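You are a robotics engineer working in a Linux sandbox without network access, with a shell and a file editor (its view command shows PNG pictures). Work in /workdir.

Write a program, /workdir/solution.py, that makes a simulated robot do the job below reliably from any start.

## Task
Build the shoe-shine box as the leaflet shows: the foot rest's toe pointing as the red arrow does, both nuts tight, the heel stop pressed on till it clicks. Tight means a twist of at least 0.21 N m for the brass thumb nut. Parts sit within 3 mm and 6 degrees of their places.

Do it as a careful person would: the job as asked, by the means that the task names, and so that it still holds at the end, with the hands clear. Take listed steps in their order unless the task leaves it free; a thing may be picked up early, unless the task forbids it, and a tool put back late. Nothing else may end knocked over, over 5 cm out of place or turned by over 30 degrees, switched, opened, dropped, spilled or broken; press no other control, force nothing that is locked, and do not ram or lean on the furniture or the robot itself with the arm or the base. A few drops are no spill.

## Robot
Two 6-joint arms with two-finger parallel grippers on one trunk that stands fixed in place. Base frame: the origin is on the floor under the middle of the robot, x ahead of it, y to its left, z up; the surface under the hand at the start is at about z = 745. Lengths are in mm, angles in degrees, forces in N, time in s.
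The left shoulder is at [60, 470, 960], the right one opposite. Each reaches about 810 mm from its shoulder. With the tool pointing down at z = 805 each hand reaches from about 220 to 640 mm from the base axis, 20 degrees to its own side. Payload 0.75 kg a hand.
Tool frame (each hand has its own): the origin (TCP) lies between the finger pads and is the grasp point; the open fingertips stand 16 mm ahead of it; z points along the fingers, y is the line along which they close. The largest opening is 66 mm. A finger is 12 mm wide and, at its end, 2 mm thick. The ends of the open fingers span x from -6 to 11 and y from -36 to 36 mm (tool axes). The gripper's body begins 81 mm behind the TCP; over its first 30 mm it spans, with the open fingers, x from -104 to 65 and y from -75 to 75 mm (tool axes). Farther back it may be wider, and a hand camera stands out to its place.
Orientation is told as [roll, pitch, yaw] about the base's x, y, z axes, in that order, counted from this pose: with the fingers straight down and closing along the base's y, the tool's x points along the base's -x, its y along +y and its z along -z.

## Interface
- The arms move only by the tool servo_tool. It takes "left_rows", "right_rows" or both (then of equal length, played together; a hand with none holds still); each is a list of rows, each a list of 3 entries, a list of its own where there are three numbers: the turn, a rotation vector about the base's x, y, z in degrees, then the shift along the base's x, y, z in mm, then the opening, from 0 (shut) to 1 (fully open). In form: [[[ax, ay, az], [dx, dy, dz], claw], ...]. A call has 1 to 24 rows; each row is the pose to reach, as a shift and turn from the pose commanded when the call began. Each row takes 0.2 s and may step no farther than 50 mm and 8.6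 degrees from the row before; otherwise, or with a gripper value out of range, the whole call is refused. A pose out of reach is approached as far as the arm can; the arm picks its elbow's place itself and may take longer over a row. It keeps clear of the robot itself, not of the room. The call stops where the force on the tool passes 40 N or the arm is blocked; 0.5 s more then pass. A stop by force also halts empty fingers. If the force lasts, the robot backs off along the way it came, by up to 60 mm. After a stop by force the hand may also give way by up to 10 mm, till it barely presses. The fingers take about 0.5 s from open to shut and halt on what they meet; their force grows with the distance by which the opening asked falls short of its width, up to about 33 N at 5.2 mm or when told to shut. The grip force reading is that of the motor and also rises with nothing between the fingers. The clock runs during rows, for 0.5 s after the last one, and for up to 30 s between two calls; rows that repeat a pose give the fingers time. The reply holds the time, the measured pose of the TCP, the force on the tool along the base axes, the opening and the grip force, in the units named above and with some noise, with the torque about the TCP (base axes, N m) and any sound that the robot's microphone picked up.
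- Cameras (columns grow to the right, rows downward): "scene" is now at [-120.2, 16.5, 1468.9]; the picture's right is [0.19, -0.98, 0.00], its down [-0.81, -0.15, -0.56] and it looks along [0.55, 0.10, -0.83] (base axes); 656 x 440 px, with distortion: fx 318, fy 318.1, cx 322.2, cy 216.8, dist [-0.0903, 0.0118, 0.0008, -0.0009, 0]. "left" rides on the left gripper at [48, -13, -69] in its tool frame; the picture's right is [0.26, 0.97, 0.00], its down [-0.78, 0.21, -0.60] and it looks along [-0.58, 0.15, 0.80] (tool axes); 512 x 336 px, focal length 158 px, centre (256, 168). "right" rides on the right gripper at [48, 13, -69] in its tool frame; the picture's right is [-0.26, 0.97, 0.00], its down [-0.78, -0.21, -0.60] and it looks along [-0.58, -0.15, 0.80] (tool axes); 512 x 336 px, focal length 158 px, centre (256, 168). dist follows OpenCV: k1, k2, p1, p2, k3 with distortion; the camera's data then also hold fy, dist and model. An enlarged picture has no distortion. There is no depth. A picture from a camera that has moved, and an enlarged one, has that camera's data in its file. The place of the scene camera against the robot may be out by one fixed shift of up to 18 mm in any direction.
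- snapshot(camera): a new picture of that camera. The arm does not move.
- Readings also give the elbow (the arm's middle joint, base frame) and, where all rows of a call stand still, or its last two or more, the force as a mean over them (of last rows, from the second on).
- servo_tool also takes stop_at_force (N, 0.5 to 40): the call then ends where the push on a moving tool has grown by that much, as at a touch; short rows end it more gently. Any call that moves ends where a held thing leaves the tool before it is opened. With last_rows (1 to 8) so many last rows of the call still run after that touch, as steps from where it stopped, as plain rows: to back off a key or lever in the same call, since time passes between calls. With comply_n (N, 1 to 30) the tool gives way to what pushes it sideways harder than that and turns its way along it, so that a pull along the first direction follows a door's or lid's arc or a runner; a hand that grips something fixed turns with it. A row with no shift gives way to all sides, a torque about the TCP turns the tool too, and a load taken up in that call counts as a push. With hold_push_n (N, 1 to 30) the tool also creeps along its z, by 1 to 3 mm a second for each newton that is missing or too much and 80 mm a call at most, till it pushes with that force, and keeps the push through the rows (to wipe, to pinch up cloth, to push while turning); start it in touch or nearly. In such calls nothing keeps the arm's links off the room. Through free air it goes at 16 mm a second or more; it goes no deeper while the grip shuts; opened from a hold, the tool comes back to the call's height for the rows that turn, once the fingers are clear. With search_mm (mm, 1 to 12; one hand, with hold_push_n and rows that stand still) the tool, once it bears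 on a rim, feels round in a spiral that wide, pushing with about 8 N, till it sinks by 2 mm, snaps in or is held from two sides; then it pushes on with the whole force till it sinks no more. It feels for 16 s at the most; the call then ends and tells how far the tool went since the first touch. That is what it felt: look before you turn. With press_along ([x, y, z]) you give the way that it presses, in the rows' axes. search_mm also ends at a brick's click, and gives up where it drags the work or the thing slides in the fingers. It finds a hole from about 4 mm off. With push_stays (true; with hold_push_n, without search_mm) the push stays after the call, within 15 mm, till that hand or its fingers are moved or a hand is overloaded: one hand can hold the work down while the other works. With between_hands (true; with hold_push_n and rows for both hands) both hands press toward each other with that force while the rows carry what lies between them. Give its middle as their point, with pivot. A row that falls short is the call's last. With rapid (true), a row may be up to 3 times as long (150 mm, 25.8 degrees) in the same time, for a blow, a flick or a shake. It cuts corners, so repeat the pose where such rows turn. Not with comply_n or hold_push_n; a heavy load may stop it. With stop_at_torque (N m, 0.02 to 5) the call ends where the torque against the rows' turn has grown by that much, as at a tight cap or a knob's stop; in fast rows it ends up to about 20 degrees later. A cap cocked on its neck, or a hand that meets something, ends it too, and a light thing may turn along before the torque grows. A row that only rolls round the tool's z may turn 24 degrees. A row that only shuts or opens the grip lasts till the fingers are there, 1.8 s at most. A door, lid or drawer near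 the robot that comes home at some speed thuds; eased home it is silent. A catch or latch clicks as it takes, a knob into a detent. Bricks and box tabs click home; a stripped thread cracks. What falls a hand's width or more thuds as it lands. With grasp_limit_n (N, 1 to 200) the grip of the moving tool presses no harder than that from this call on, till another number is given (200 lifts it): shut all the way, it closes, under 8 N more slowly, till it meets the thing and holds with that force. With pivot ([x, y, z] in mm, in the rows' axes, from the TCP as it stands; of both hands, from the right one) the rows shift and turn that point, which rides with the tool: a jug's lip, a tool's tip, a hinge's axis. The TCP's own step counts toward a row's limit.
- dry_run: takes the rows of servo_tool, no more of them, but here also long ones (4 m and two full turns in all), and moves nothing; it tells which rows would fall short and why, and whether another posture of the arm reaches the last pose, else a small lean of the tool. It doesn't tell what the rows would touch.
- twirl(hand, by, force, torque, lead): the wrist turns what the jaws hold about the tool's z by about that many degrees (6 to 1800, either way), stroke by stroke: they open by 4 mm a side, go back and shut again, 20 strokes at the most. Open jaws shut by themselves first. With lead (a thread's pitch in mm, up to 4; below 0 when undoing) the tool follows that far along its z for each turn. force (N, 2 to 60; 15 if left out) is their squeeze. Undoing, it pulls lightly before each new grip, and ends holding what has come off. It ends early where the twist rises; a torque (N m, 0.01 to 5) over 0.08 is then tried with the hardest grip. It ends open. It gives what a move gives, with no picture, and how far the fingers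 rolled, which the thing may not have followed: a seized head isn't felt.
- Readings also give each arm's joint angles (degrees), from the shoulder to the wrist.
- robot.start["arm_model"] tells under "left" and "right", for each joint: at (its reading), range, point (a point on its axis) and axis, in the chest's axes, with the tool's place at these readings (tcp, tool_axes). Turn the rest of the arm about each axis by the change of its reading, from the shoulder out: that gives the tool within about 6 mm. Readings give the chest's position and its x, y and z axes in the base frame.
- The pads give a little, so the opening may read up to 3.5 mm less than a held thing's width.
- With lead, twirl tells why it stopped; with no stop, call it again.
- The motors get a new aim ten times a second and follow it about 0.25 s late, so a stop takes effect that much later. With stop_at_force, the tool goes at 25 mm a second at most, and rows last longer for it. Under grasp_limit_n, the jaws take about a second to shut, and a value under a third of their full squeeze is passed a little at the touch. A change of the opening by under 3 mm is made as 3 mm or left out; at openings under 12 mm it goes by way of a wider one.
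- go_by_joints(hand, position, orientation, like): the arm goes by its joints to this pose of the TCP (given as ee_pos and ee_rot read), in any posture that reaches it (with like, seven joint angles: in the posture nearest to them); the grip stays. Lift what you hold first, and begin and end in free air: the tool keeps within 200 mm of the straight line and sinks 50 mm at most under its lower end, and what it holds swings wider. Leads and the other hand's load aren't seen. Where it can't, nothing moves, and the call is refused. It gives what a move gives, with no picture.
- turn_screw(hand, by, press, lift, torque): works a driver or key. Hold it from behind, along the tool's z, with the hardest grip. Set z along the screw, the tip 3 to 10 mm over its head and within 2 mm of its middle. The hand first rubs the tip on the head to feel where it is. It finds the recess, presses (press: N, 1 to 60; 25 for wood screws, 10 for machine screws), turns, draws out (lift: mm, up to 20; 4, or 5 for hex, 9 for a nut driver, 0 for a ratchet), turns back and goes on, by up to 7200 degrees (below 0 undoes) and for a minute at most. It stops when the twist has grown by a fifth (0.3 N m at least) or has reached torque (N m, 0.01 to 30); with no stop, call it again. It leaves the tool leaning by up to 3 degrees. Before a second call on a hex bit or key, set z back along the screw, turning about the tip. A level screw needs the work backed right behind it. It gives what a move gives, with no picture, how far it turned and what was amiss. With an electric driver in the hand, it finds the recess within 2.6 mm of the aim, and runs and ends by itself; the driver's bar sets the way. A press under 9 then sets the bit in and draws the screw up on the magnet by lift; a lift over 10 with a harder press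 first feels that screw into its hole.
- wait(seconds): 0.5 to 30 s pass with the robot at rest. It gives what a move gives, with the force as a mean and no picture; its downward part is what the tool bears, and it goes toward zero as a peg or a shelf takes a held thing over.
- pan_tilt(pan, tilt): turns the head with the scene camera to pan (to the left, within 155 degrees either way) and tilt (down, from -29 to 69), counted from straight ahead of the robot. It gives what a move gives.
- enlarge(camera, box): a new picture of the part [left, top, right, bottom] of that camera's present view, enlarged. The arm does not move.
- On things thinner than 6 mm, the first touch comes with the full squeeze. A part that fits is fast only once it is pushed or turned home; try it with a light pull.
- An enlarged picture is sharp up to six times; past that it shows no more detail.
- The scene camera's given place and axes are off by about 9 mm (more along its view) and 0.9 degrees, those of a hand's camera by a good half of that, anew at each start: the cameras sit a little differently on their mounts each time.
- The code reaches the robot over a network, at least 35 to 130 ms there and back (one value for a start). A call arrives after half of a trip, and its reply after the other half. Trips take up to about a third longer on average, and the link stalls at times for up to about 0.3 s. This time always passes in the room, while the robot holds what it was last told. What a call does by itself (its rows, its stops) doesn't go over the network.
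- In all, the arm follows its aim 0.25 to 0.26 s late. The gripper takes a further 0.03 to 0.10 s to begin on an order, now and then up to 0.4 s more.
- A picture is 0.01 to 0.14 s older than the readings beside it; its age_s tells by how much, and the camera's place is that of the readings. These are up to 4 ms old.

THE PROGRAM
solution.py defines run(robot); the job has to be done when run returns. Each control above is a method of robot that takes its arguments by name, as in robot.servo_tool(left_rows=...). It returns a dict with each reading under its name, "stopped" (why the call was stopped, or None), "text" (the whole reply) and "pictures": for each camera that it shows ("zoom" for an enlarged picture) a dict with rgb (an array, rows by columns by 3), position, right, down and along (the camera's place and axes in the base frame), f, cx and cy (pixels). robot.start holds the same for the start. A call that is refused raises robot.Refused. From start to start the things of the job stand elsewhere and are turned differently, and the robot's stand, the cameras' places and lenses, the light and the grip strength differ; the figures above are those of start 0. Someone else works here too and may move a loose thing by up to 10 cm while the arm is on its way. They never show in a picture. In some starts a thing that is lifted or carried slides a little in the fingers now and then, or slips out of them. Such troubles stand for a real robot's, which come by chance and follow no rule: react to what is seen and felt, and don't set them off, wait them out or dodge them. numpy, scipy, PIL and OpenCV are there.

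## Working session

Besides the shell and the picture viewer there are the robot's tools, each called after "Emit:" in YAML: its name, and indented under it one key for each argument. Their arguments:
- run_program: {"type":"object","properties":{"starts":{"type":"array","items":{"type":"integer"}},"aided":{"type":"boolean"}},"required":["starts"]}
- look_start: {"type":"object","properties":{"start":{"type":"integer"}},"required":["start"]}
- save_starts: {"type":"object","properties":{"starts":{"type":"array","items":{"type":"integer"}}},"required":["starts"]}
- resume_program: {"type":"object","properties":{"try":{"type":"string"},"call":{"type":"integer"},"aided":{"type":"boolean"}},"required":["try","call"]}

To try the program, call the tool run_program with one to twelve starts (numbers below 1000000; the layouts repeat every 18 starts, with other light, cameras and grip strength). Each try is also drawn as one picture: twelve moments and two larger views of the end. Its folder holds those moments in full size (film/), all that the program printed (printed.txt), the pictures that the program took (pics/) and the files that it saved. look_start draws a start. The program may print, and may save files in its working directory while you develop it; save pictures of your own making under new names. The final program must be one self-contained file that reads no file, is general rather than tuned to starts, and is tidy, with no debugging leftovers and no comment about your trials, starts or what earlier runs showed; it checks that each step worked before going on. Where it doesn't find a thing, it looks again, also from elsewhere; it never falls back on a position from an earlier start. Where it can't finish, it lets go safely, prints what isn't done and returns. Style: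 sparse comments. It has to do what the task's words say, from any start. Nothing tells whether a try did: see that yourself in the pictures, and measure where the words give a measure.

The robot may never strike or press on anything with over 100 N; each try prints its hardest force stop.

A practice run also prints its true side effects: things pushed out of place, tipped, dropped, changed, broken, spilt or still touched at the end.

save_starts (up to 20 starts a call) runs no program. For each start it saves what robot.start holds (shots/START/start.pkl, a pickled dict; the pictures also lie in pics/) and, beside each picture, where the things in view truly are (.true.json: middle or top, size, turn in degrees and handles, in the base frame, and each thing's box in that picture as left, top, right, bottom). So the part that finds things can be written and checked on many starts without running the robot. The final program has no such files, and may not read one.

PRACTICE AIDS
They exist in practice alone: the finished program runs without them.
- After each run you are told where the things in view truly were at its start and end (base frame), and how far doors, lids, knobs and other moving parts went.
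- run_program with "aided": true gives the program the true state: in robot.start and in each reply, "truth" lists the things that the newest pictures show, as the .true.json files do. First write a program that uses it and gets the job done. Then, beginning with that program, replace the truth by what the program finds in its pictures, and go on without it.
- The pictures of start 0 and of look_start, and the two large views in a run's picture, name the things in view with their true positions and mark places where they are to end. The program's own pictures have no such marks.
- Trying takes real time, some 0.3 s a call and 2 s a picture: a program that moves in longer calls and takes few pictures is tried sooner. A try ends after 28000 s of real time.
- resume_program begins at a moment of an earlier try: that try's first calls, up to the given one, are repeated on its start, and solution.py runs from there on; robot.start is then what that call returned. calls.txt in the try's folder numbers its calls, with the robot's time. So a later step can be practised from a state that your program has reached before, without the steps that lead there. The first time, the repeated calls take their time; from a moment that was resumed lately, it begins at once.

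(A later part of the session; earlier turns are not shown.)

```bash
cd /workdir; cat src/e_arm.py
```

```text
# ---------------------------------------------------------------- the arms

UPPER, BEND, FOREARM, WRIST = np.hypot(59.5, 300), np.arctan2(59.5, 300), 300.0, 199.75
JOINT_LOW, JOINT_HIGH = np.array([[-110, -80, 13, -105, 8, -165], [110, 69.3, 170, 105, 124, 165]]) * DEG
REACH = UPPER + FOREARM - 4
TIP = np.array([4.0, 0.0, 16.0])
BODY = Model(box((-38, 15), 150, (-105, -72), ROBOT), box((-40, 42), 84, (-200, -62), ROBOT), box((33, 67), 66, (-105, -58), ROBOT),
             box((-104, -35), 60, (-135, -81), ROBOT), box(100, 110, (-250, -150), ROBOT), step=6.0)
LINK = Model(box(90, 100, (-45, 320), ROBOT), step=12.0)
BASE_PLATE = Frame(np.eye(4), model=Model(box((-200, 183), 1200, (700, 838), ROBOT), step=20.0))
EYE = np.eye(4)
HAND_SIZE, HAND_FOCUS = np.array([512, 336]), 157.8
GIVE = np.array([0.22, 0.22, 0.3, 1, 1, 1]) * DEG / 1000
TREMOR, BEATS = np.array([0.22, 0.3, 0.35, 0.3, 0.3, 0.3]) * DEG, np.array([4, 2, 2, 5, 6, 7])


class Setback(Exception):
    """A step that failed in a way that a fresh look may mend."""


@functools.lru_cache(None)
def blind_fingers(width):
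    return fingers(width, ROBOT)


class Arm:
    """Joint angles are the readings plus calibrated offsets; `bias` is what the last look found left over at the tool."""

    def __init__(self, name):
        self.name, self.side = name, 1 if name == "left" else -1
        self.shoulder = np.array([60.0, 470 * self.side, 960])
        along = unit(np.array([-0.578, 0.1535 * self.side, 0.8015]))
        down = unit(np.cross(along, [0.2565 * self.side, 0.9665, 0]))
        self.mount = pose((47.84, -12.63 * self.side, -69.04), np.c_[np.cross(down, along), down, along])
        self.offsets, self.bias, self.tool, self.held, self.cloth = np.zeros(6), EYE, Frame(EYE), None, None
        self.opening, self.aim, self.slack, self.adrift = 66.0, np.zeros(6), np.zeros(6), False
        self.grasp, self.origin, self.target, self.held_width, self.tries = None, None, None, 0.0, 0
        # Per joint: what the gravity model leaves over and a factor on the friction band, with their covariance.
        self.play = np.c_[np.zeros(6), np.ones(6)]
        self.play_cov = np.tile(np.diag([0.15 * DEG, 0.25]) ** 2, (6, 1, 1))

    def chain(self, q):
        R0 = rot_z(q[0])
        R1, R2 = R0 @ rot_y(q[1] + BEND), R0 @ rot_y(q[1] + q[2])
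        elbow = self.shoulder + UPPER * R1[:, 2]
        R = R2 @ rot_z(q[3]) @ rot_y(q[4]) @ rot_z(q[5])
        return pose(self.shoulder, R1), pose(elbow, R2), pose(elbow + FOREARM * R2[:, 2] + WRIST * R[:, 2], R)

    def fk(self, q):
        return self.chain(q)[2]

    def jacobian(self, q):
        """In the tool's axes."""
        upper, fore, M = self.chain(q)
        wrist = M[:3, 3] - WRIST * M[:3, 2]
        axes = np.array([UP, upper[:3, 1], upper[:3, 1], fore[:3, 2], fore[:3, :3] @ rot_z(q[3])[:, 1], M[:3, 2]])
        lever = M[:3, 3] - np.array([self.shoulder, self.shoulder, fore[:3, 3], wrist, wrist, wrist])
        return np.vstack([M[:3, :3].T @ np.cross(axes, lever).T, M[:3, :3].T @ axes.T])

    def leaned(self, M):
        """The pose, leaned a little about the fingertips where that brings the wrist within reach."""
        w = M[:3, 3] - WRIST * M[:3, 2] - self.shoulder
        if norm(w) <= REACH:
            return M
        axis, tip = np.cross(M[:3, 2], unit(w)), apply(M, TIP)
        angle = min((norm(w) - REACH) / ((WRIST + TIP[2]) * norm(axis) + 1), 4.5 * DEG)
        return pose(tip, rotmat(angle * unit(axis))) @ pose(-tip) @ M

    def ik(self, M, draw_in=False):
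        """Joint angles for a pose, or None; with draw_in, a pose out of reach is leaned and pulled toward the shoulder."""
        M = self.leaned(M) if draw_in else M
        w = M[:3, 3] - WRIST * M[:3, 2] - self.shoulder
        r, most = np.hypot(w[0], w[1]), REACH + 3.7 * (not draw_in)
        if r * r + w[2] ** 2 > most ** 2:
            if not draw_in or abs(w[2]) > most:
                return None
            r = np.sqrt(most ** 2 - w[2] ** 2)
        bend = acos((r * r + w[2] ** 2 - UPPER ** 2 - FOREARM ** 2) / (2 * UPPER * FOREARM))
        q0 = np.arctan2(w[1], w[0])
        q1 = np.arctan2(r, w[2]) - np.arctan2(FOREARM * np.sin(bend), UPPER + FOREARM * np.cos(bend)) - BEND
        R = (rot_z(q0) @ rot_y(q1 + bend + BEND)).T @ M[:3, :3]
        q = np.array([q0, q1, bend + BEND, np.arctan2(R[1, 2], R[0, 2]), acos(R[2, 2]), np.arctan2(R[2, 1], -R[2, 0])])
        within = np.clip(q, JOINT_LOW + self.offsets, JOINT_HIGH + self.offsets)
        return within if abs(q - within).max() <= 2.5 * DEG * draw_in else None

    def sag(self, q):
        """How far gravity draws each joint from its aim."""
        upper, fore, M = self.chain(q)
        out = np.array([np.cos(q[0]), np.sin(q[0]), 0])
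        a, b, c = upper[:3, 2] @ out, fore[:3, 2] @ out, M[:3, 2] @ out
        elbow = 3.75 * b + 0.74 * c
        return np.array([0, 0.15 * (6.15 * a + elbow), 0.2 * elbow, 0, 0, 0]) * DEG

    def read(self, reply):
        name = self.name
        q = np.delete(reply[name + "_joint angles"], 2) * DEG * ([-1, 1, 1, -1, 1, -1] if self.side > 0 else 1)
        M = pose(reply[name + "_ee_pos"], Rotation.from_euler("xyz", reply[name + "_ee_rot"], degrees=True).as_matrix() @ DOWN)
        scale = 1 / spread(0.03, 0.03)
        J = np.vstack([self.jacobian(q) * scale[:, None], np.eye(6) / (0.03 * DEG)])
        self.reading = q + np.linalg.lstsq(J, np.r_[untwist(inv(self.fk(q)) @ M) * scale, np.zeros(6)], rcond=None)[0]
        self.width, self.force = reply[name + "_grip_width"], np.array(reply[name + "_wrist_force"])
        self.twist = -M[:3, 2] @ reply[name + "_wrist_torque"]
        self.tool.local = self.fk(self.q) @ self.bias

    @property
    def q(self):
        return self.reading + self.offsets

    @property
    def gripping(self):
        return self.width > 0.75 * self.held_width - 2.6

    def band(self, q):
        """The half width of each joint's friction band; the shoulder's grows with its load."""
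        return np.array([0.24, 0.2, 0.42, 0.16, 0.14, 0.28]) * DEG + [0, 0.5 * abs(self.sag(q)[1]), 0, 0, 0, 0]

    def aim_for(self, q, slack):
        return q - self.offsets - self.sag(q) - self.play[:, 0] + self.play[:, 1] * self.band(q) * slack

    def halt(self):
        """After a stop the commanded pose is only roughly known."""
        self.aim, self.slack, self.adrift = self.aim_for(self.q, 0), np.zeros(6), True

    def aims(self, path):
        """Aims that take the joints along a path, each one leading its joint by the friction band."""
        aims, before = [], self.q
        for q in path:
            self.slack = np.clip(self.slack + (q - before) / (0.025 * DEG), -1, 1)
            aims.append(self.aim_for(q, self.slack))
            before = q
        return aims

    def learn(self, start):
        """Updates the friction model after a move through free air."""
        miss, band = self.aim_for(self.q, self.slack) - self.aim, self.band(self.q)
        for j, travel in enumerate(self.reading - start):
            P = self.play_cov[j]
            P += np.diag([min(0.1 * abs(travel), 0.06 * DEG), 0.02]) ** 2
            if travel * self.slack[j] > 0.5 * DEG and abs(miss[j]) < 1.2 * DEG:
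                h = np.array([1, -self.slack[j] * band[j]])
                gain = P @ h / (h @ P @ h + (0.15 * DEG + 0.1 * band[j] + 0.01 * abs(travel)) ** 2)
                self.play[j] += gain * miss[j]
                P -= np.outer(gain, h @ P)
        self.play[:, 1] = np.clip(self.play[:, 1], 0.4, 2)

    def shape(self, q, width):
        upper, fore, M = self.chain(q)
        return [(blind_fingers(round(width)), M), (BODY, M), (LINK, fore), (LINK, upper)]

    def solids(self, q=None):
        return [Frame(M, model=model) for model, M in self.shape(self.q if q is None else q, self.width)]

    def clearance(self, q, width, things, load=None, enough=30.0):
        """Least gap between the arm, with a (model, pose in the tool) load, and the things or the table."""
        shape = self.shape(q, width)[:3]
        shape += [(load[0], shape[0][1] @ load[1])] if load else []
        least = enough
        for k, (model, M) in enumerate(shape):
            extra = (0, 4, 10, 0)[k]
            low = (model.corners @ M[2, :3]).min() + M[2, 3]
            least = min(least, low - TABLE_Z - extra)
            for thing in things + [BASE_PLATE]:
                W = thing.world
                if least > -3 and low - extra - least < W[2, 3] + (thing.model.body @ W[2, :3]).max() + 130 * (thing.kind == "floor"):
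                    least = min(least, gap(model, M, thing.model, W, max(least, 0) + extra) - extra)
        return least

    def strain(self, q):
        """How much a posture costs in precision."""
        tilt = acos(-self.fk(q)[2, 2]) / DEG
        near_limit = np.maximum(1 - np.minimum(q - JOINT_LOW, JOINT_HIGH - q) / (np.array([1, 5, 28, 25, 18, 12]) * DEG), 0)
        return (tilt / 45) ** 2 + 3 * (near_limit ** 2).sum() + 0.05 * abs(q[5])

    def line(self, A, B, step=12.0):
        """Joint path of a straight move, with a short first row to take up the slack."""
        length = max(norm(B[:3, 3] - A[:3, 3]), 250 * norm(rotvec(B[:3, :3] @ A[:3, :3].T)))
        n = int(length / step) + 1
        shares = ([0.7 / length] if length / n > 2.5 else []) + [(k + 1) / n for k in range(n)]
        return [self.ik(blend(A, B, s) @ inv(self.bias), True) for s in shares]

    def sweep(self, a, b, step=36.0):
        """Joint path of a move that is straight in the joints."""
        poses = [self.fk(a + (b - a) * k / 4) for k in range(5)]
        length = 4 * max(max(norm(B[:3, 3] - A[:3, 3]), 330 * norm(rotvec(B[:3, :3] @ A[:3, :3].T))) for A, B in zip(poses, poses[1:]))
        n = int(length / step) + 1
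        return [a + (b - a) * (k + 1) / n for k in range(n)]

    def rise(self, q, things, load, least):
        """Postures above this one, 20 mm apart, as far up as they are free."""
        path, M = [q], self.fk(q)
        while len(path) < 17:
            q = self.ik(raised(M, 20 * len(path)), True)
            if q is None or self.clearance(q, self.opening, things, load, 12) < least:
                return
            path.append(q)
            yield q

    def route(self, goal, things):
        """A free joint path to the goal: up, across and down, as low as it can be."""
        load = self.held and (self.held.model, self.held.local)
        ends = [self.clearance(q, self.opening, things, load, 19) - 1 for q in (self.q, goal)]
        across = self.sweep(self.q, goal, 15)
        if len(across) < 9 and all(self.clearance(q, self.opening, things, load, 19) > min(ends) for q in across):
            return self.sweep(self.q, goal)
        up, down = ([q] + list(self.rise(q, things, load, min(end, 6))) for q, end in zip((self.q, goal), ends))
        free = [[k for k, q in enumerate(side) if self.clearance(q, self.opening, things, load, 19) > 18] for side in (up, down)]
        for i, j in sorted(itertools.product(*[ks[::2] + ks[-1:] for ks in free]), key=lambda ij: sum(ij) + max(ij)):
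            across = self.sweep(up[i], down[j], 18)
            if all(self.clearance(q, self.opening, things, load, 19) > 18 for q in across[len(across) // 2::-1] + across[len(across) // 2:]):
                return up[1:i + 1] + up[i:i + 1] * (i > 0) + self.sweep(up[i], down[j]) + down[j::-1] * (j > 0)
        return None


class Rig:
    """The robot: both arms and the three cameras."""

    def __init__(self, robot):
        self.robot, self.arms = robot, [Arm("left"), Arm("right")]
        self.head, self.lens, self.cloth, self.clicked = Frame(EYE), None, None, False
        self.take(robot.start)

    def take(self, reply):
        self.reply = reply
        self.clicked |= any(line.startswith("heard") and "click" in line for line in reply["text"].splitlines())
        for arm in self.arms:
            arm.read(reply)

    def other(self, arm):
        return self.arms[arm is self.arms[0]]

    def send(self, aims):
        """Plays joint aims, the same number for each arm given."""
        tracks = {arm: [arm.aim] + list(track) for arm, track in aims.items()}
        pieces = [1] + [max(len(arm.sweep(t[k], t[k + 1], 45)) for arm, t in tracks.items()) for k in range(len(next(iter(aims.values()))))]
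        tracks = {arm: [t[k - 1] + (t[k] - t[k - 1]) * (i + 1) / pieces[k] for k in range(1, len(t)) for i in range(pieces[k])]
                  for arm, t in tracks.items()}
        for k in range(0, sum(pieces) - 1, 24):
            rows = {}
            for arm, track in tracks.items():
                A = arm.fk(arm.aim)
                rows[arm] = [[(rotvec(B[:3, :3] @ A[:3, :3].T) / DEG).tolist(), (B[:3, 3] - A[:3, 3]).tolist(), arm.opening / 66]
                             for B in map(arm.fk, track[k:k + 24])]
                arm.aim = track[k:k + 24][-1]
            self.play(rows)

    def play(self, rows, **options):
        try:
            self.take(self.robot.servo_tool(**{arm.name + "_rows": own for arm, own in rows.items()}, **options))
            stopped = self.reply["stopped"]
        except self.robot.Refused as refusal:
            stopped = "refused: %s" % refusal
        if stopped:
            for arm in rows:
                arm.halt()
            if "torque" not in stopped:
                raise Setback(stopped)

    def follow(self, arm, path, free=True):
        if not path or any(q is None for q in path):
            raise Setback("the %s arm has no free way" % arm.name)
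        start, fast = arm.reading, len(arm.sweep(([arm.q] + path)[-2], path[-1], 13)) > 1
        self.send({arm: arm.aims(path + path[-1:] * 2 * fast)})
        if free and not arm.adrift:
            arm.learn(start)

    def straight(self, arm, M, step=12.0, free=True):
        self.follow(arm, arm.line(arm.tool.world, M, step), free)

    def settle(self, arm, M, points=(TIP,), within=1.5, tries=2):
        """Corrects until these points of the tool are where the pose M puts them."""
        for _ in range(tries):
            if norm(apply(M, points) - apply(arm.tool.world, points), axis=1).max() < within:
                break
            self.straight(arm, M)

    def shake(self, arm, poses, size=1.0):
        """Goes through the poses with trembling joints, which frees them of friction and lets a part find its hole."""
        aims, k = [], np.arange(len(poses))
        sizes = np.minimum(np.minimum(k + 1, 2) / 2, k[::-1] / 5)
        for M, n, share in zip(poses, k, sizes):
            q = arm.ik(M @ inv(arm.bias), True)
            if q is None:
                raise Setback("the %s arm doesn't reach" % arm.name)
            aims.append(arm.aim_for(q, 0) + share * (arm.band(q) * arm.play[:, 1] + size * TREMOR) * (1 - 2 * (2 * n // BEATS % 2)) * [1, 1, -1, -1, 1, -1])
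        arm.slack = np.zeros(6)
        self.send({arm: aims})

    def roll(self, arm, turn, step=23.5 * DEG, **options):
        """Turns the last joint alone."""
        angles = np.linspace(0, turn, int(abs(turn) / step) + 2)[1:]
        rows = [[(arm.fk(arm.aim)[:3, 2] * a / DEG).tolist(), [0, 0, 0], arm.opening / 66] for a in angles]
        arm.aim, before = arm.aim + [0, 0, 0, 0, 0, turn], arm.q[5]
        self.play({arm: (rows + rows[-1:])[:24]}, **options)
        turned = flat(0, 0, 0, arm.q[5] - before)
        arm.bias = inv(turned) @ arm.bias @ turned
        arm.read(self.reply)

    def lean(self, arm, q, forces):
        """Presses straight down with these forces in turn, from a posture of touch."""
        give = -GIVE * (arm.fk(q)[2, :3] @ arm.jacobian(q)[:3])
        self.send({arm: arm.aims([q + force * give for force in forces])})

    def relax(self, arm):
        arm.slack = np.zeros(6)
        self.send({arm: [arm.aim_for(arm.q, arm.slack)]})

    def grip(self, arm, width):
        arm.opening = float(np.clip(width, 0, 66))
        self.send({arm: [arm.aim] * 2})

    def reset(self, arm):
        """Goes by the joints to where the arm is, after which its commanded pose is known exactly."""
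        arm.halt()
        M = arm.fk(arm.aim)
        like = np.insert(arm.aim * ([-1, 1, 1, -1, 1, -1] if arm.side > 0 else 1), 2, 0) / DEG
        orientation = Rotation.from_matrix(M[:3, :3] @ DOWN).as_euler("xyz", degrees=True)
        with suppress(self.robot.Refused):
            self.take(self.robot.go_by_joints(hand=arm.name, position=M[:3, 3].tolist(), orientation=orientation.tolist(), like=like.tolist()))
            arm.adrift = False

    def enlarge(self, camera, uv, size, zoom=6):
        low, high = uv.min(0), uv.max(0)
        half = size / 2 * np.clip(((high - low) / size).max(), 1 / zoom, 1)
        centre = np.clip((low + high) / 2, half, size - half)
        reply = self.robot.enlarge(camera=camera, box=[int(round(v)) for v in np.r_[centre - half, centre + half]])
        return reply["pictures"]["zoom"]

    def scene_picture(self, points):
        lens = self.lens
        p = apply(inv(self.head.world), points)
        xy = p[:, :2] / p[:, 2:]
        r2 = (xy * xy).sum(1, keepdims=True)
        uv = lens["f"] * xy * (1 + lens["dist"][0] * r2 + lens["dist"][1] * r2 * r2) + [lens["cx"], lens["cy"]]
        return self.enlarge("scene", uv, np.array(lens["rgb"].shape[1::-1]))

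    def scene_view(self, picture, frame=None):
        return View(picture, frame or self.head, self.cloth, self.arms[0].solids() + self.arms[1].solids() + [BASE_PLATE])

    def hand_view(self, arm, points):
        """An enlarged picture that holds the points; it is valid until the arm moves."""
        camera = Frame(arm.mount, arm.tool)
        p = apply(inv(camera.world), points)
        uv = np.clip(HAND_SIZE / 2 + HAND_FOCUS * p[:, :2] / np.maximum(p[:, 2:], 10), 0, HAND_SIZE)
        blockers = [Frame(EYE, arm.tool, blind_fingers(round(arm.width))), BASE_PLATE] + self.other(arm).solids()
        return View(self.enlarge(arm.name, uv, HAND_SIZE), camera, arm.cloth, blockers)
```

```bash
cd /workdir; cat src/f_plan.py
```

```text
# ---------------------------------------------------------------- planning

Grasp = namedtuple("Grasp", "pose width opening cost fine")
Gate = namedtuple("Gate", "height end give")
Move = namedtuple("Move", "cost arm grasp target")
PAD = np.array([4.0, 0.0, 12.0])
HOVER, SPARE = 9.0, 13.0
WALLS = ("side wall", "end wall", "divider")


class Step:
    """One part's place in the floor's frame.

    A gate is a height at which the part meets its mates, with one of its two ends and how far the mates give.
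    A part that has to be fastened stands `proud` of its place until then.
    """

    def __init__(self, kind, place, turns, *gates, aside=0, proud=0):
        self.kind, self.poses, self.aside, self.proud = kind, [place @ turn for turn in turns], flat(aside, 0), proud
        self.gates = [Gate(height, np.array([x, y, 0.0]), give) for height, x, y, give in gates]
        self.side = 1 if kind in WALLS + ("post",) else -1
        self.part, self.done = None, False


def leaflet_steps():
    any_turn = [flat(0, 0, 0, a * DEG) for a in range(0, 360, 30)]
    return [[Step("post", flat(112 * a, 66 * b, 7, k * np.pi / 2), [EYE], (14, 0, 0, 0)) for k, (a, b) in enumerate(CORNERS)],
            [Step("side wall", flat(0, 73.5 * s, 21), HALF_TURNS, (84, 104, 0, 1.5)) for s in SIGNS],
            [Step("end wall", flat(119.5 * s, 0, 21, np.pi / 2), HALF_TURNS, (84, 58, 0, 1.2), aside=11 * s) for s in SIGNS],
            [Step("divider", flat(0, 0, 21, np.pi / 2), HALF_TURNS, (55, 70, 0, 1.2), (18, 73, 0, 0))],
            [Step("rail", flat(112 * s, 0, 105), HALF_TURNS, (38, 0, 0, 0), (12, 0, 66, 0)) for s in SIGNS],
            [Step("bridge", flat(0, 0, 119), HALF_TURNS, (24, 112, 0, 0))],
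            [Step("nut", flat(112 * s, 0, 133), any_turn, (10, 0, 0, 0), proud=5.7) for s in SIGNS],
            [Step("pillar", flat(45 * s, 0, 133), any_turn, (11, 0, 0, 0)) for s in SIGNS],
            [Step("foot rest", flat(0, 0, 167), [EYE], (11, 45, 0, 0))],
            [Step("heel stop", flat(-77, 0, 180), HALF_TURNS, (9, 0, 0, 0), proud=3)]]


def grasps_at(pad, point, azimuth, width, tilts, cost=0.0, fine=True):
    """Tool poses in a part's frame that close along a level line; only `fine` ones are used to fit the part."""
    for tilt, roll in itertools.product(tilts, (0, np.pi)):
        R = rot_z(azimuth * DEG) @ rot_y(tilt * DEG) @ DOWN @ rot_z(roll)
        yield Grasp(pose(point - R @ pad, R), width, min(width + SPARE, 66), cost, fine)


@functools.lru_cache(None)
def grasps(kind):
    some, many, circle, sides = range(-36, 37, 6), [*range(-110, 111, 10), -55, 55], range(0, 180, 15), range(0, 360, 90)
    sets = {
        "post": [((0, 0, z), a, 28, many, c) for z, c in ((78, 0), (86, 0.3), (58, 0.5)) for a in (0, 90)]
        + [((0, 0, 107), a, 8, (45, 52, 57, 62), 1.5, False) for a in range(0, 360, 10)]
        + [(rot_z((a + off) * DEG) @ (4, 0, z), a + off, 28 + 0.3 * abs(off), (70, 90, 110), 1 + abs(off) / 12, False)
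           for z in (22, 32, 58, 78) for a in sides for off in (-22, -12, 12, 22)]
        + [(rot_z(a * DEG) @ (shallow, 0, z), a, 28, range(60, 121, 15), 0.8 + shallow / 10, False)
           for z in (22, 32, 44, 80) for a in sides for shallow in (0, 7)],
        "side wall": [((x * s, 0, 41), 0, 6, some, c) for x, c in ((11, 0), (35, 1.5)) for s in SIGNS],
        "end wall": [((x * s, 0, z), 0, 6, some, (x / 36) ** 2 + (z - 69) / 10) for x in (16, 22, 28, 34) for z in (69, 75) for s in SIGNS],
        "divider": [((x, 0, 42), 0, 6, some, abs(x) / 25) for x in (-25, 0, 25)],
        "rail": [((0, y, 8.5), 90, 28, some, abs(y) / 30, abs(y) < 30) for y in (-68, -45, -20, 0, 20, 45, 68)],
        "bridge": [((x, 0, 8.5), 0, 40, some, abs(x) / 25, abs(x) < 30) for x in (-75, -18, 0, 18, 75)],
        "foot rest": [((x, 0, 8), 0, 51 + 0.126 * (x + 20), some, abs(x - 5) / 25, abs(x) < 30) for x in (-40, -15, 5, 25)],
        "nut": [((0, 0, 7.5), a, 29, (0,)) for a in circle] + [((0, 0, 10), a, 29, (-35, -25, -15, 15, 25, 35), 0, False) for a in circle],
        "pillar": [((0, 0, 28), a, 28, range(-48, 49, 12)) for a in circle],
        "heel stop": [((0, 0, 10), a, w, tilts, (a == 0) / 3, tilts is not some) for a, w in ((90, 17.8), (0, 37.6)) for tilts in ((0,), some)]}
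    model, pad = MODELS[kind], PAD * [kind != "nut", 1, 1]
    return [g for s in sets[kind] for g in grasps_at(pad, *s)
            if gap(BODY, g.pose, model, EYE, 9) > 8 and gap(blind_fingers(round(g.opening)), g.pose, model, EYE, 3) > 2]


def backed(M, distance):
    """The tool drawn upward within the plane of its fingers."""
    return pose(distance * unit(UP - M[2, 1] * M[:3, 1])) @ M


def levelled(R):
    """The nearest turn with one of its axes plumb."""
    k = np.argmax(abs(R[2]))
    axis = R[:, k] * np.sign(R[2, k])
    return rotmat(unit(np.cross(axis, UP)) * acos(axis[2])) @ R


def heading(arm, point):
    return np.arctan2(*(point - arm.shoulder)[1::-1])


def cheapest(moves):
    return sorted((m for m in moves if m.cost < np.inf), key=lambda m: m.cost)


def effort(arm, M, rise, lean=False):
    """Strain of working at a tool pose and `rise` above it; with `lean`, the tool may lean to reach."""
    if M[2, 2] > -0.25:
        return np.inf
    costs = []
    for wanted in (M, raised(M, rise)):
        reached = arm.leaned(wanted) if lean else wanted
        q = arm.ik(reached)
        if q is None:
            return np.inf
        costs.append(arm.strain(q) + (norm(reached[:3, 2] - wanted[:3, 2]) / (2 * DEG)) ** 2)
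    return max(costs)


def roomy(arm, M, grasp, things, least=2.0):
    """Whether the hand can come to this grasp, shut there and leave."""
    stages = [(0, grasp.opening), (14, grasp.opening), (30, grasp.opening), (50, grasp.opening), (0, grasp.width)]
    postures = ((arm.ik(backed(M, d), True), width) for d, width in stages)
    return all(q is not None and arm.clearance(q, width, things, None, max(least, 0) + 1) > least for q, width in postures)


def free_height(thing, things):
    """How far a thing has to go up to be out of whatever it stands in."""
    return next((h for h in range(4, 100, 4) if all(
        gap(thing.model, raised(thing.world, h), t.model, t.world, 3) > 2 for t in things if t is not thing)), 100)


def picks(arms, thing, things):
    """The grasps that are in reach and free, the easiest first."""
    others, rise = [t for t in things if t is not thing], free_height(thing, things) + 2
    moves = cheapest(Move(g.cost + 0.6 * effort(arm, thing.world @ g.pose, rise, True), arm, g, None)
                     for arm in arms for g in grasps(thing.kind))
    for narrower, least in ((0, 2), (5, 0.5), (6, -2.5)):
        tight = (m._replace(grasp=m.grasp._replace(opening=m.grasp.opening - narrower)) for m in moves[:260])
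        free = [m for m in tight if roomy(m.arm, thing.world @ m.grasp.pose, m.grasp, others, least)]
        if free:
            break
    return free


def fittings(moves, floor, steps):
    """Each pick carried on to each open place."""
    return cheapest(Move(m.cost + 0.7 * (m.arm.side != step.side) + 1.5 * effort(m.arm, floor @ M @ m.grasp.pose, step.gates[0].height + HOVER),
                         m.arm, m.grasp, (step, M)) for m in moves if m.grasp.fine for step in steps for M in step.poses)


def direct_move(moves, thing, floor, steps, things):
    others = [t for t in things if t is not thing]
    return next((m for least in (5.5, 1)[thing.kind not in WALLS:] for m in fittings(moves, floor, steps)
                 if roomy(m.arm, floor @ m.target[1] @ m.grasp.pose, m.grasp, others, least)), None)


def takers(arms, kind, floor, steps, upright):
    """Grasps that lead on from a resting part, with what is then left to do as their cost."""
    ends = fittings([Move(g.cost, arm, g, None) for arm in arms for g in grasps(kind)], floor, steps)
    best = []
    for arm in arms:
        own = cheapest({id(m.grasp): m for m in ends[::-1] if m.arm is arm and (upright or m.grasp.pose[2, 2] > -0.87)}.values())
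        best += own[:24] if upright else own[:36]
    worker = next(arm for arm in arms if arm.side == steps[0].side)
    if kind == "post":
        return best + [Move(3.0, worker, g, None) for g in grasps(kind) if not upright and g.cost == 0 and abs(g.pose[2, 2] + 0.7) < 0.08]
    return best + [Move(2.2 + g.cost, worker, g, None) for g in grasps(kind) if not g.fine][::3]


def free_spots(table, taken):
    """Spots on the bare table, and the room around each."""
    spots = np.array([p for p in itertools.product(range(250, 700, 25), range(-550, 680, 25)) if cv2.pointPolygonTest(table, p, True) > 50])
    for model, M in taken:
        spots = spots[model.distance(apply(inv(M), np.c_[spots, np.full(len(spots), TABLE_Z + 3)])) > 0]
    room = cKDTree(np.vstack([apply(M, model.cloud) for model, M in taken])[:, :2]).query(spots)[0]
    return spots[room > 34], room[room > 34]


def staged_move(arms, moves, thing, floor, steps, things, table, keep_off):
    """One of the picks, carried on to a free spot on the table from which the part is fitted most easily."""
    others, kind, source = [t for t in things if t is not thing], thing.kind, thing.world
    taken = [(t.model, t.world) for t in others] + [(MODELS["floor"], M) for M in keep_off]
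    rests = [np.eye(3)] + [levelled(source[:3, :3])] * int(source[2, 2] < 0.9)
    moves = moves[:8] + moves[8::len(moves) // (8 if len(rests) == 1 else 40) + 1]
    spots, room = free_spots(table, taken)
    if not moves or not len(spots):
        return None
    giver = norm(spots - moves[0].arm.shoulder[:2], axis=1)
    taker = norm(spots - next(arm for arm in arms if arm.side == steps[0].side).shoulder[:2], axis=1)
    away, roominess = norm(spots - source[:2, 3], axis=1), np.minimum(room, 60 + thing.model.radius / 2)
    ranks = [abs(taker - 450) / 4 + away / 10, abs(giver - 590) / 2 + away / 20, np.maximum(np.maximum(giver, taker), 550) / 2 + away / 4]
    chosen, options = [], []
    for n, rank in enumerate(ranks):
        for k in np.argsort(rank - roominess):
            if len(chosen) < 6 * (n + 1) and all(norm(spots[k] - spots[j]) > 40 for j in chosen):
                chosen.append(k)
    for rest in rests:
        later = takers(arms, kind, floor, steps, rest is rests[0])
        for k, yaw in itertools.product(chosen, range(0, 360, 15 if kind not in ROUND else 45)):
            M = rest_on(kind, rot_z(yaw * DEG) @ rest, *spots[k])
            if room[k] > thing.model.radius + 18 or all(gap(thing.model, M, model, W, 19) > 18 for model, W in taken):
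                puts = cheapest(m._replace(cost=m.cost + 0.6 * effort(m.arm, M @ m.grasp.pose, 8)) for m in moves)[:2]
                takes = puts and cheapest(m._replace(cost=m.cost + 0.6 * effort(m.arm, M @ m.grasp.pose, 8)) for m in later)[:3]
                crowding = (max(90 - room[k], 0) / 60) ** 2 + away[k] / 1000
                options += [(a.cost + b.cost + crowding, M, (a, b)) for a in puts for b in takes]
                options += [(a.cost + 8 + taker[k] / 200 + crowding, M, (a,)) for a in puts[:1]]
    for cost, M, pair in sorted(options, key=lambda o: o[0]):
        if all(roomy(m.arm, M @ m.grasp.pose, m.grasp, others) for m in pair):
            return Move(cost, pair[0].arm, pair[0].grasp, M)
    return None


def rake_move(arms, thing, things):
    """A stroke of the shut fingers that draws a low part nearer: the grasp is its first pose, the target its last."""
    others, model, strokes = [t for t in things if t is not thing], thing.model, []
    longest = np.eye(3)[np.argmax(model.high - model.low)] * (model.high - model.low).max()
    for arm, share, swing in itertools.product(arms, (-0.42, 0.42), (0, -30, 30)):
        point = apply(thing.world, model.centre + share * longest) * [1, 1, 0] + (TABLE_Z + 7) * UP
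        out = rot_z(heading(arm, point) + swing * DEG)[:, 0]
        crossed = [t for t in others if gap(model, pose(-50 * out) @ thing.world, t.model, t.world, 3) < 2]
        for tilt, behind in itertools.product(range(0, 48, 3), range(20, 60, 2)):
            turns = [rot_z(heading(arm, point)) @ rot_y(-a * DEG) @ DOWN for a in (tilt, 0.75 * tilt)]
            A, B = (pose(point + d * out - R @ TIP, R) for d, R in zip((behind, -65), turns))
            postures = [arm.ik(M) for M in (A, raised(A, 20), blend(A, B, 0.5), B)]
            if all(q is not None for q in postures) and gap(blind_fingers(0), A, model, thing.world) > 5 - tilt / 6 and all(
                    arm.clearance(q, 0, others, None, 2) > 1 for q in postures):
                cost = arm.strain(postures[0]) + abs(swing) / 30 + sum(1 if t.model.radius < 30 else 9 for t in crossed)
                strokes.append(Move(cost, arm, Grasp(inv(thing.world) @ A, 0, 0, 0, False), inv(thing.world) @ B))
                break
    return min(strokes, key=lambda m: m.cost, default=None)


def slanted(arm, point, tilt, swing, roll):
    """A tool that leans back toward its shoulder, or `swing` degrees aside of it."""
    return rot_z(heading(arm, point) + swing * DEG) @ rot_y(-tilt * DEG) @ DOWN @ rot_z(roll * DEG)


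def apart(arms, postures):
    return min(gap(*a, *b, 60) for a in arms[0].shape(postures[0], 66)[:3] for b in arms[1].shape(postures[1], 66)[:3])


def touch(arm, point, *slant):
    """The tool pose with the lowest corner of its fingertips on a point."""
    R = slanted(arm, point, *slant)
    return pose(point - R @ (TIP - [np.clip(50 * R[2, 0], -5, 5), 0, 0]), R)


def press_slants(arms, points):
    """Slants for the hand that holds down and the one that presses, as upright as they can be side by side."""
    slants = list(itertools.product(range(0, 50, 5), (0, -25, 25), (0, 180)))
    ranked = [sorted((effort(arm, touch(arm, p, *s), 35) + weight * (s[0] / 30) ** 2, s) for s in slants)
              for arm, p, weight in zip(arms, points, (0, 2))]
    for (a, hold), (b, press) in sorted(itertools.product(*ranked), key=lambda pair: pair[0][0] + pair[1][0]):
        if a + b < np.inf and all(apart(arms, [arms[0].ik(touch(arms[0], points[0], *hold)),
                                               arms[1].ik(raised(touch(arms[1], points[1], *press), h))]) > 24 for h in (0, 35)):
            return hold, press
    raise Setback("the hands can't both reach the foot rest")


def rod_grasp(arm, floor, end, *slant):
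    p = apply(floor, (112 * end, 0, 120))
    R = slanted(arm, p, *slant)
    return pose(p - R @ PAD, R)


def rod_holds(arms, poses, ends, fitted):
    """A hold on its rod for each arm that lasts through these poses of the floor, with the postures."""
    ranked = []
    for arm, end in zip(arms, ends):
        holds = [(end, *h) for h in itertools.product(range(0, 60, 6), (0, -25, 25, -70, 70), (0, 180))]
        costs = [max(effort(arm, rod_grasp(arm, M, *h), 15) for M in (poses[0], poses[len(poses) // 2], poses[-1])) for h in holds]
        ranked.append([(c, h) for c, h in sorted(zip(costs, holds))[:30] if c < 4.5 and all(
            gap(blind_fingers(26), inv(M) @ rod_grasp(arm, M, *h), t.model, t.local, 4) > 3 for t in fitted for M in (poses[0], poses[-1]))][:12])
    for (_, left), (_, right) in sorted(itertools.product(*ranked), key=lambda pair: pair[0][0] + pair[1][0]):
        postures = [[arm.ik(rod_grasp(arm, M, *h)) for arm, h in zip(arms, (left, right))] for M in poses]
        if all(q is not None for qs in postures for q in qs) and all(apart(arms, qs) > 20 for qs in postures[::2]):
            return (left, right), postures
    return None


def stretch(arm, floor):
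    """How far the arm has to reach to the farthest wall."""
    return norm(apply(floor, [(119, 0, 0), (-119, 0, 0), (0, 73, 0), (0, -73, 0)])[:, :2] - arm.shoulder[:2], axis=1).max()


def floor_move(arms, worker, floor, things):
    """How to carry the floor by its rods to where the worker reaches it well: legs of (poses, holds), and what is in the way."""
    fixed = [t for t in things if t.kind in ("rack", "leaflet")]
    parts = [t for t in things if t.parent is None and t is not floor and t not in fixed]
    model, start = floor.model, floor.world
    before = {t: gap(model, start, t.model, t.world, 15) for t in fixed + parts}

    def touched(poses, among, margin):
        return [t for t in among if before[t] < 2 and t in parts
                or any(gap(model, M, t.model, t.world, 15) < min(margin, before[t] - 1.5) for M in poses)]

    sites = []
    for x, y, turn, way in itertools.product(range(302, 440, 12), range(0, 190, 10), (0, -8, 8, -15, 15, -22, 22), SIGNS):
        M = flat(x, y * worker.side, TABLE_Z, (90 * way + turn) * DEG)
        swing, far = abs(wrap(yaw_of(M) - yaw_of(start))), stretch(worker, M)
        if apply(M, model.body)[:, 0].min() > 198 and swing < 115 * DEG and far < 604:
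            sites.append(((max(far - 532, 0) / 25) ** 2 + x / 50 + y / 150 + (turn / 12) ** 2 + swing, M))
    sites = itertools.islice(((c, M) for c, M in sorted(sites, key=lambda s: s[0])
                              if all(gap(model, M, t.model, t.world, 12) > 11 for t in fixed)), 12)
    ways = []
    for cost, M in sites:
        for dx, dy, share in [(0, 0, 0.5)] + list(itertools.product((-50, 0, -115), (-60, -120, 0), (0, 0.5, 1))):
            via = pose((start[:3, 3] + M[:3, 3]) / 2 + (dx, dy, 0), blend(start, M, share)[:3, :3])
            poses = [blend(A, B, k / 8) for A, B in ((start, via), (via, M)) for k in range(1, 9)]
            if min(apply(P, model.body)[:, 0].min() for P in poses) > 196 and not touched(poses, fixed, 10):
                in_way = touched(poses[1::2], parts, 14)
                ways.append((cost + len(in_way) + np.hypot(dx, dy) / 200 + abs(share - 0.5) / 2, [start] + poses))
                if not in_way or len(ways) % 4 == 0:
                    break
    for _, poses in sorted(ways, key=lambda w: w[0]):
        ends = [np.sign(poses[-1][1, 0]) * arm.side for arm in arms]
        for cuts in ((0, 16), (0, 8, 16), (0, 3, 9, 16)):
            legs = [(poses[a:b + 1], rod_holds(arms, poses[a:b + 1], ends, family(floor, things)[1:])) for a, b in zip(cuts, cuts[1:])]
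            if all(holds for _, holds in legs):
                brushed = [t for t in parts if any(arm.clearance(q, 40, [t], None, 13) < 12
                                                   for _, holds in legs for qs in holds[1][::2] for arm, q in zip(arms, qs))]
                return [(leg, holds[0]) for leg, holds in legs], list(dict.fromkeys(touched(poses, parts, 14) + brushed))
    return None
```

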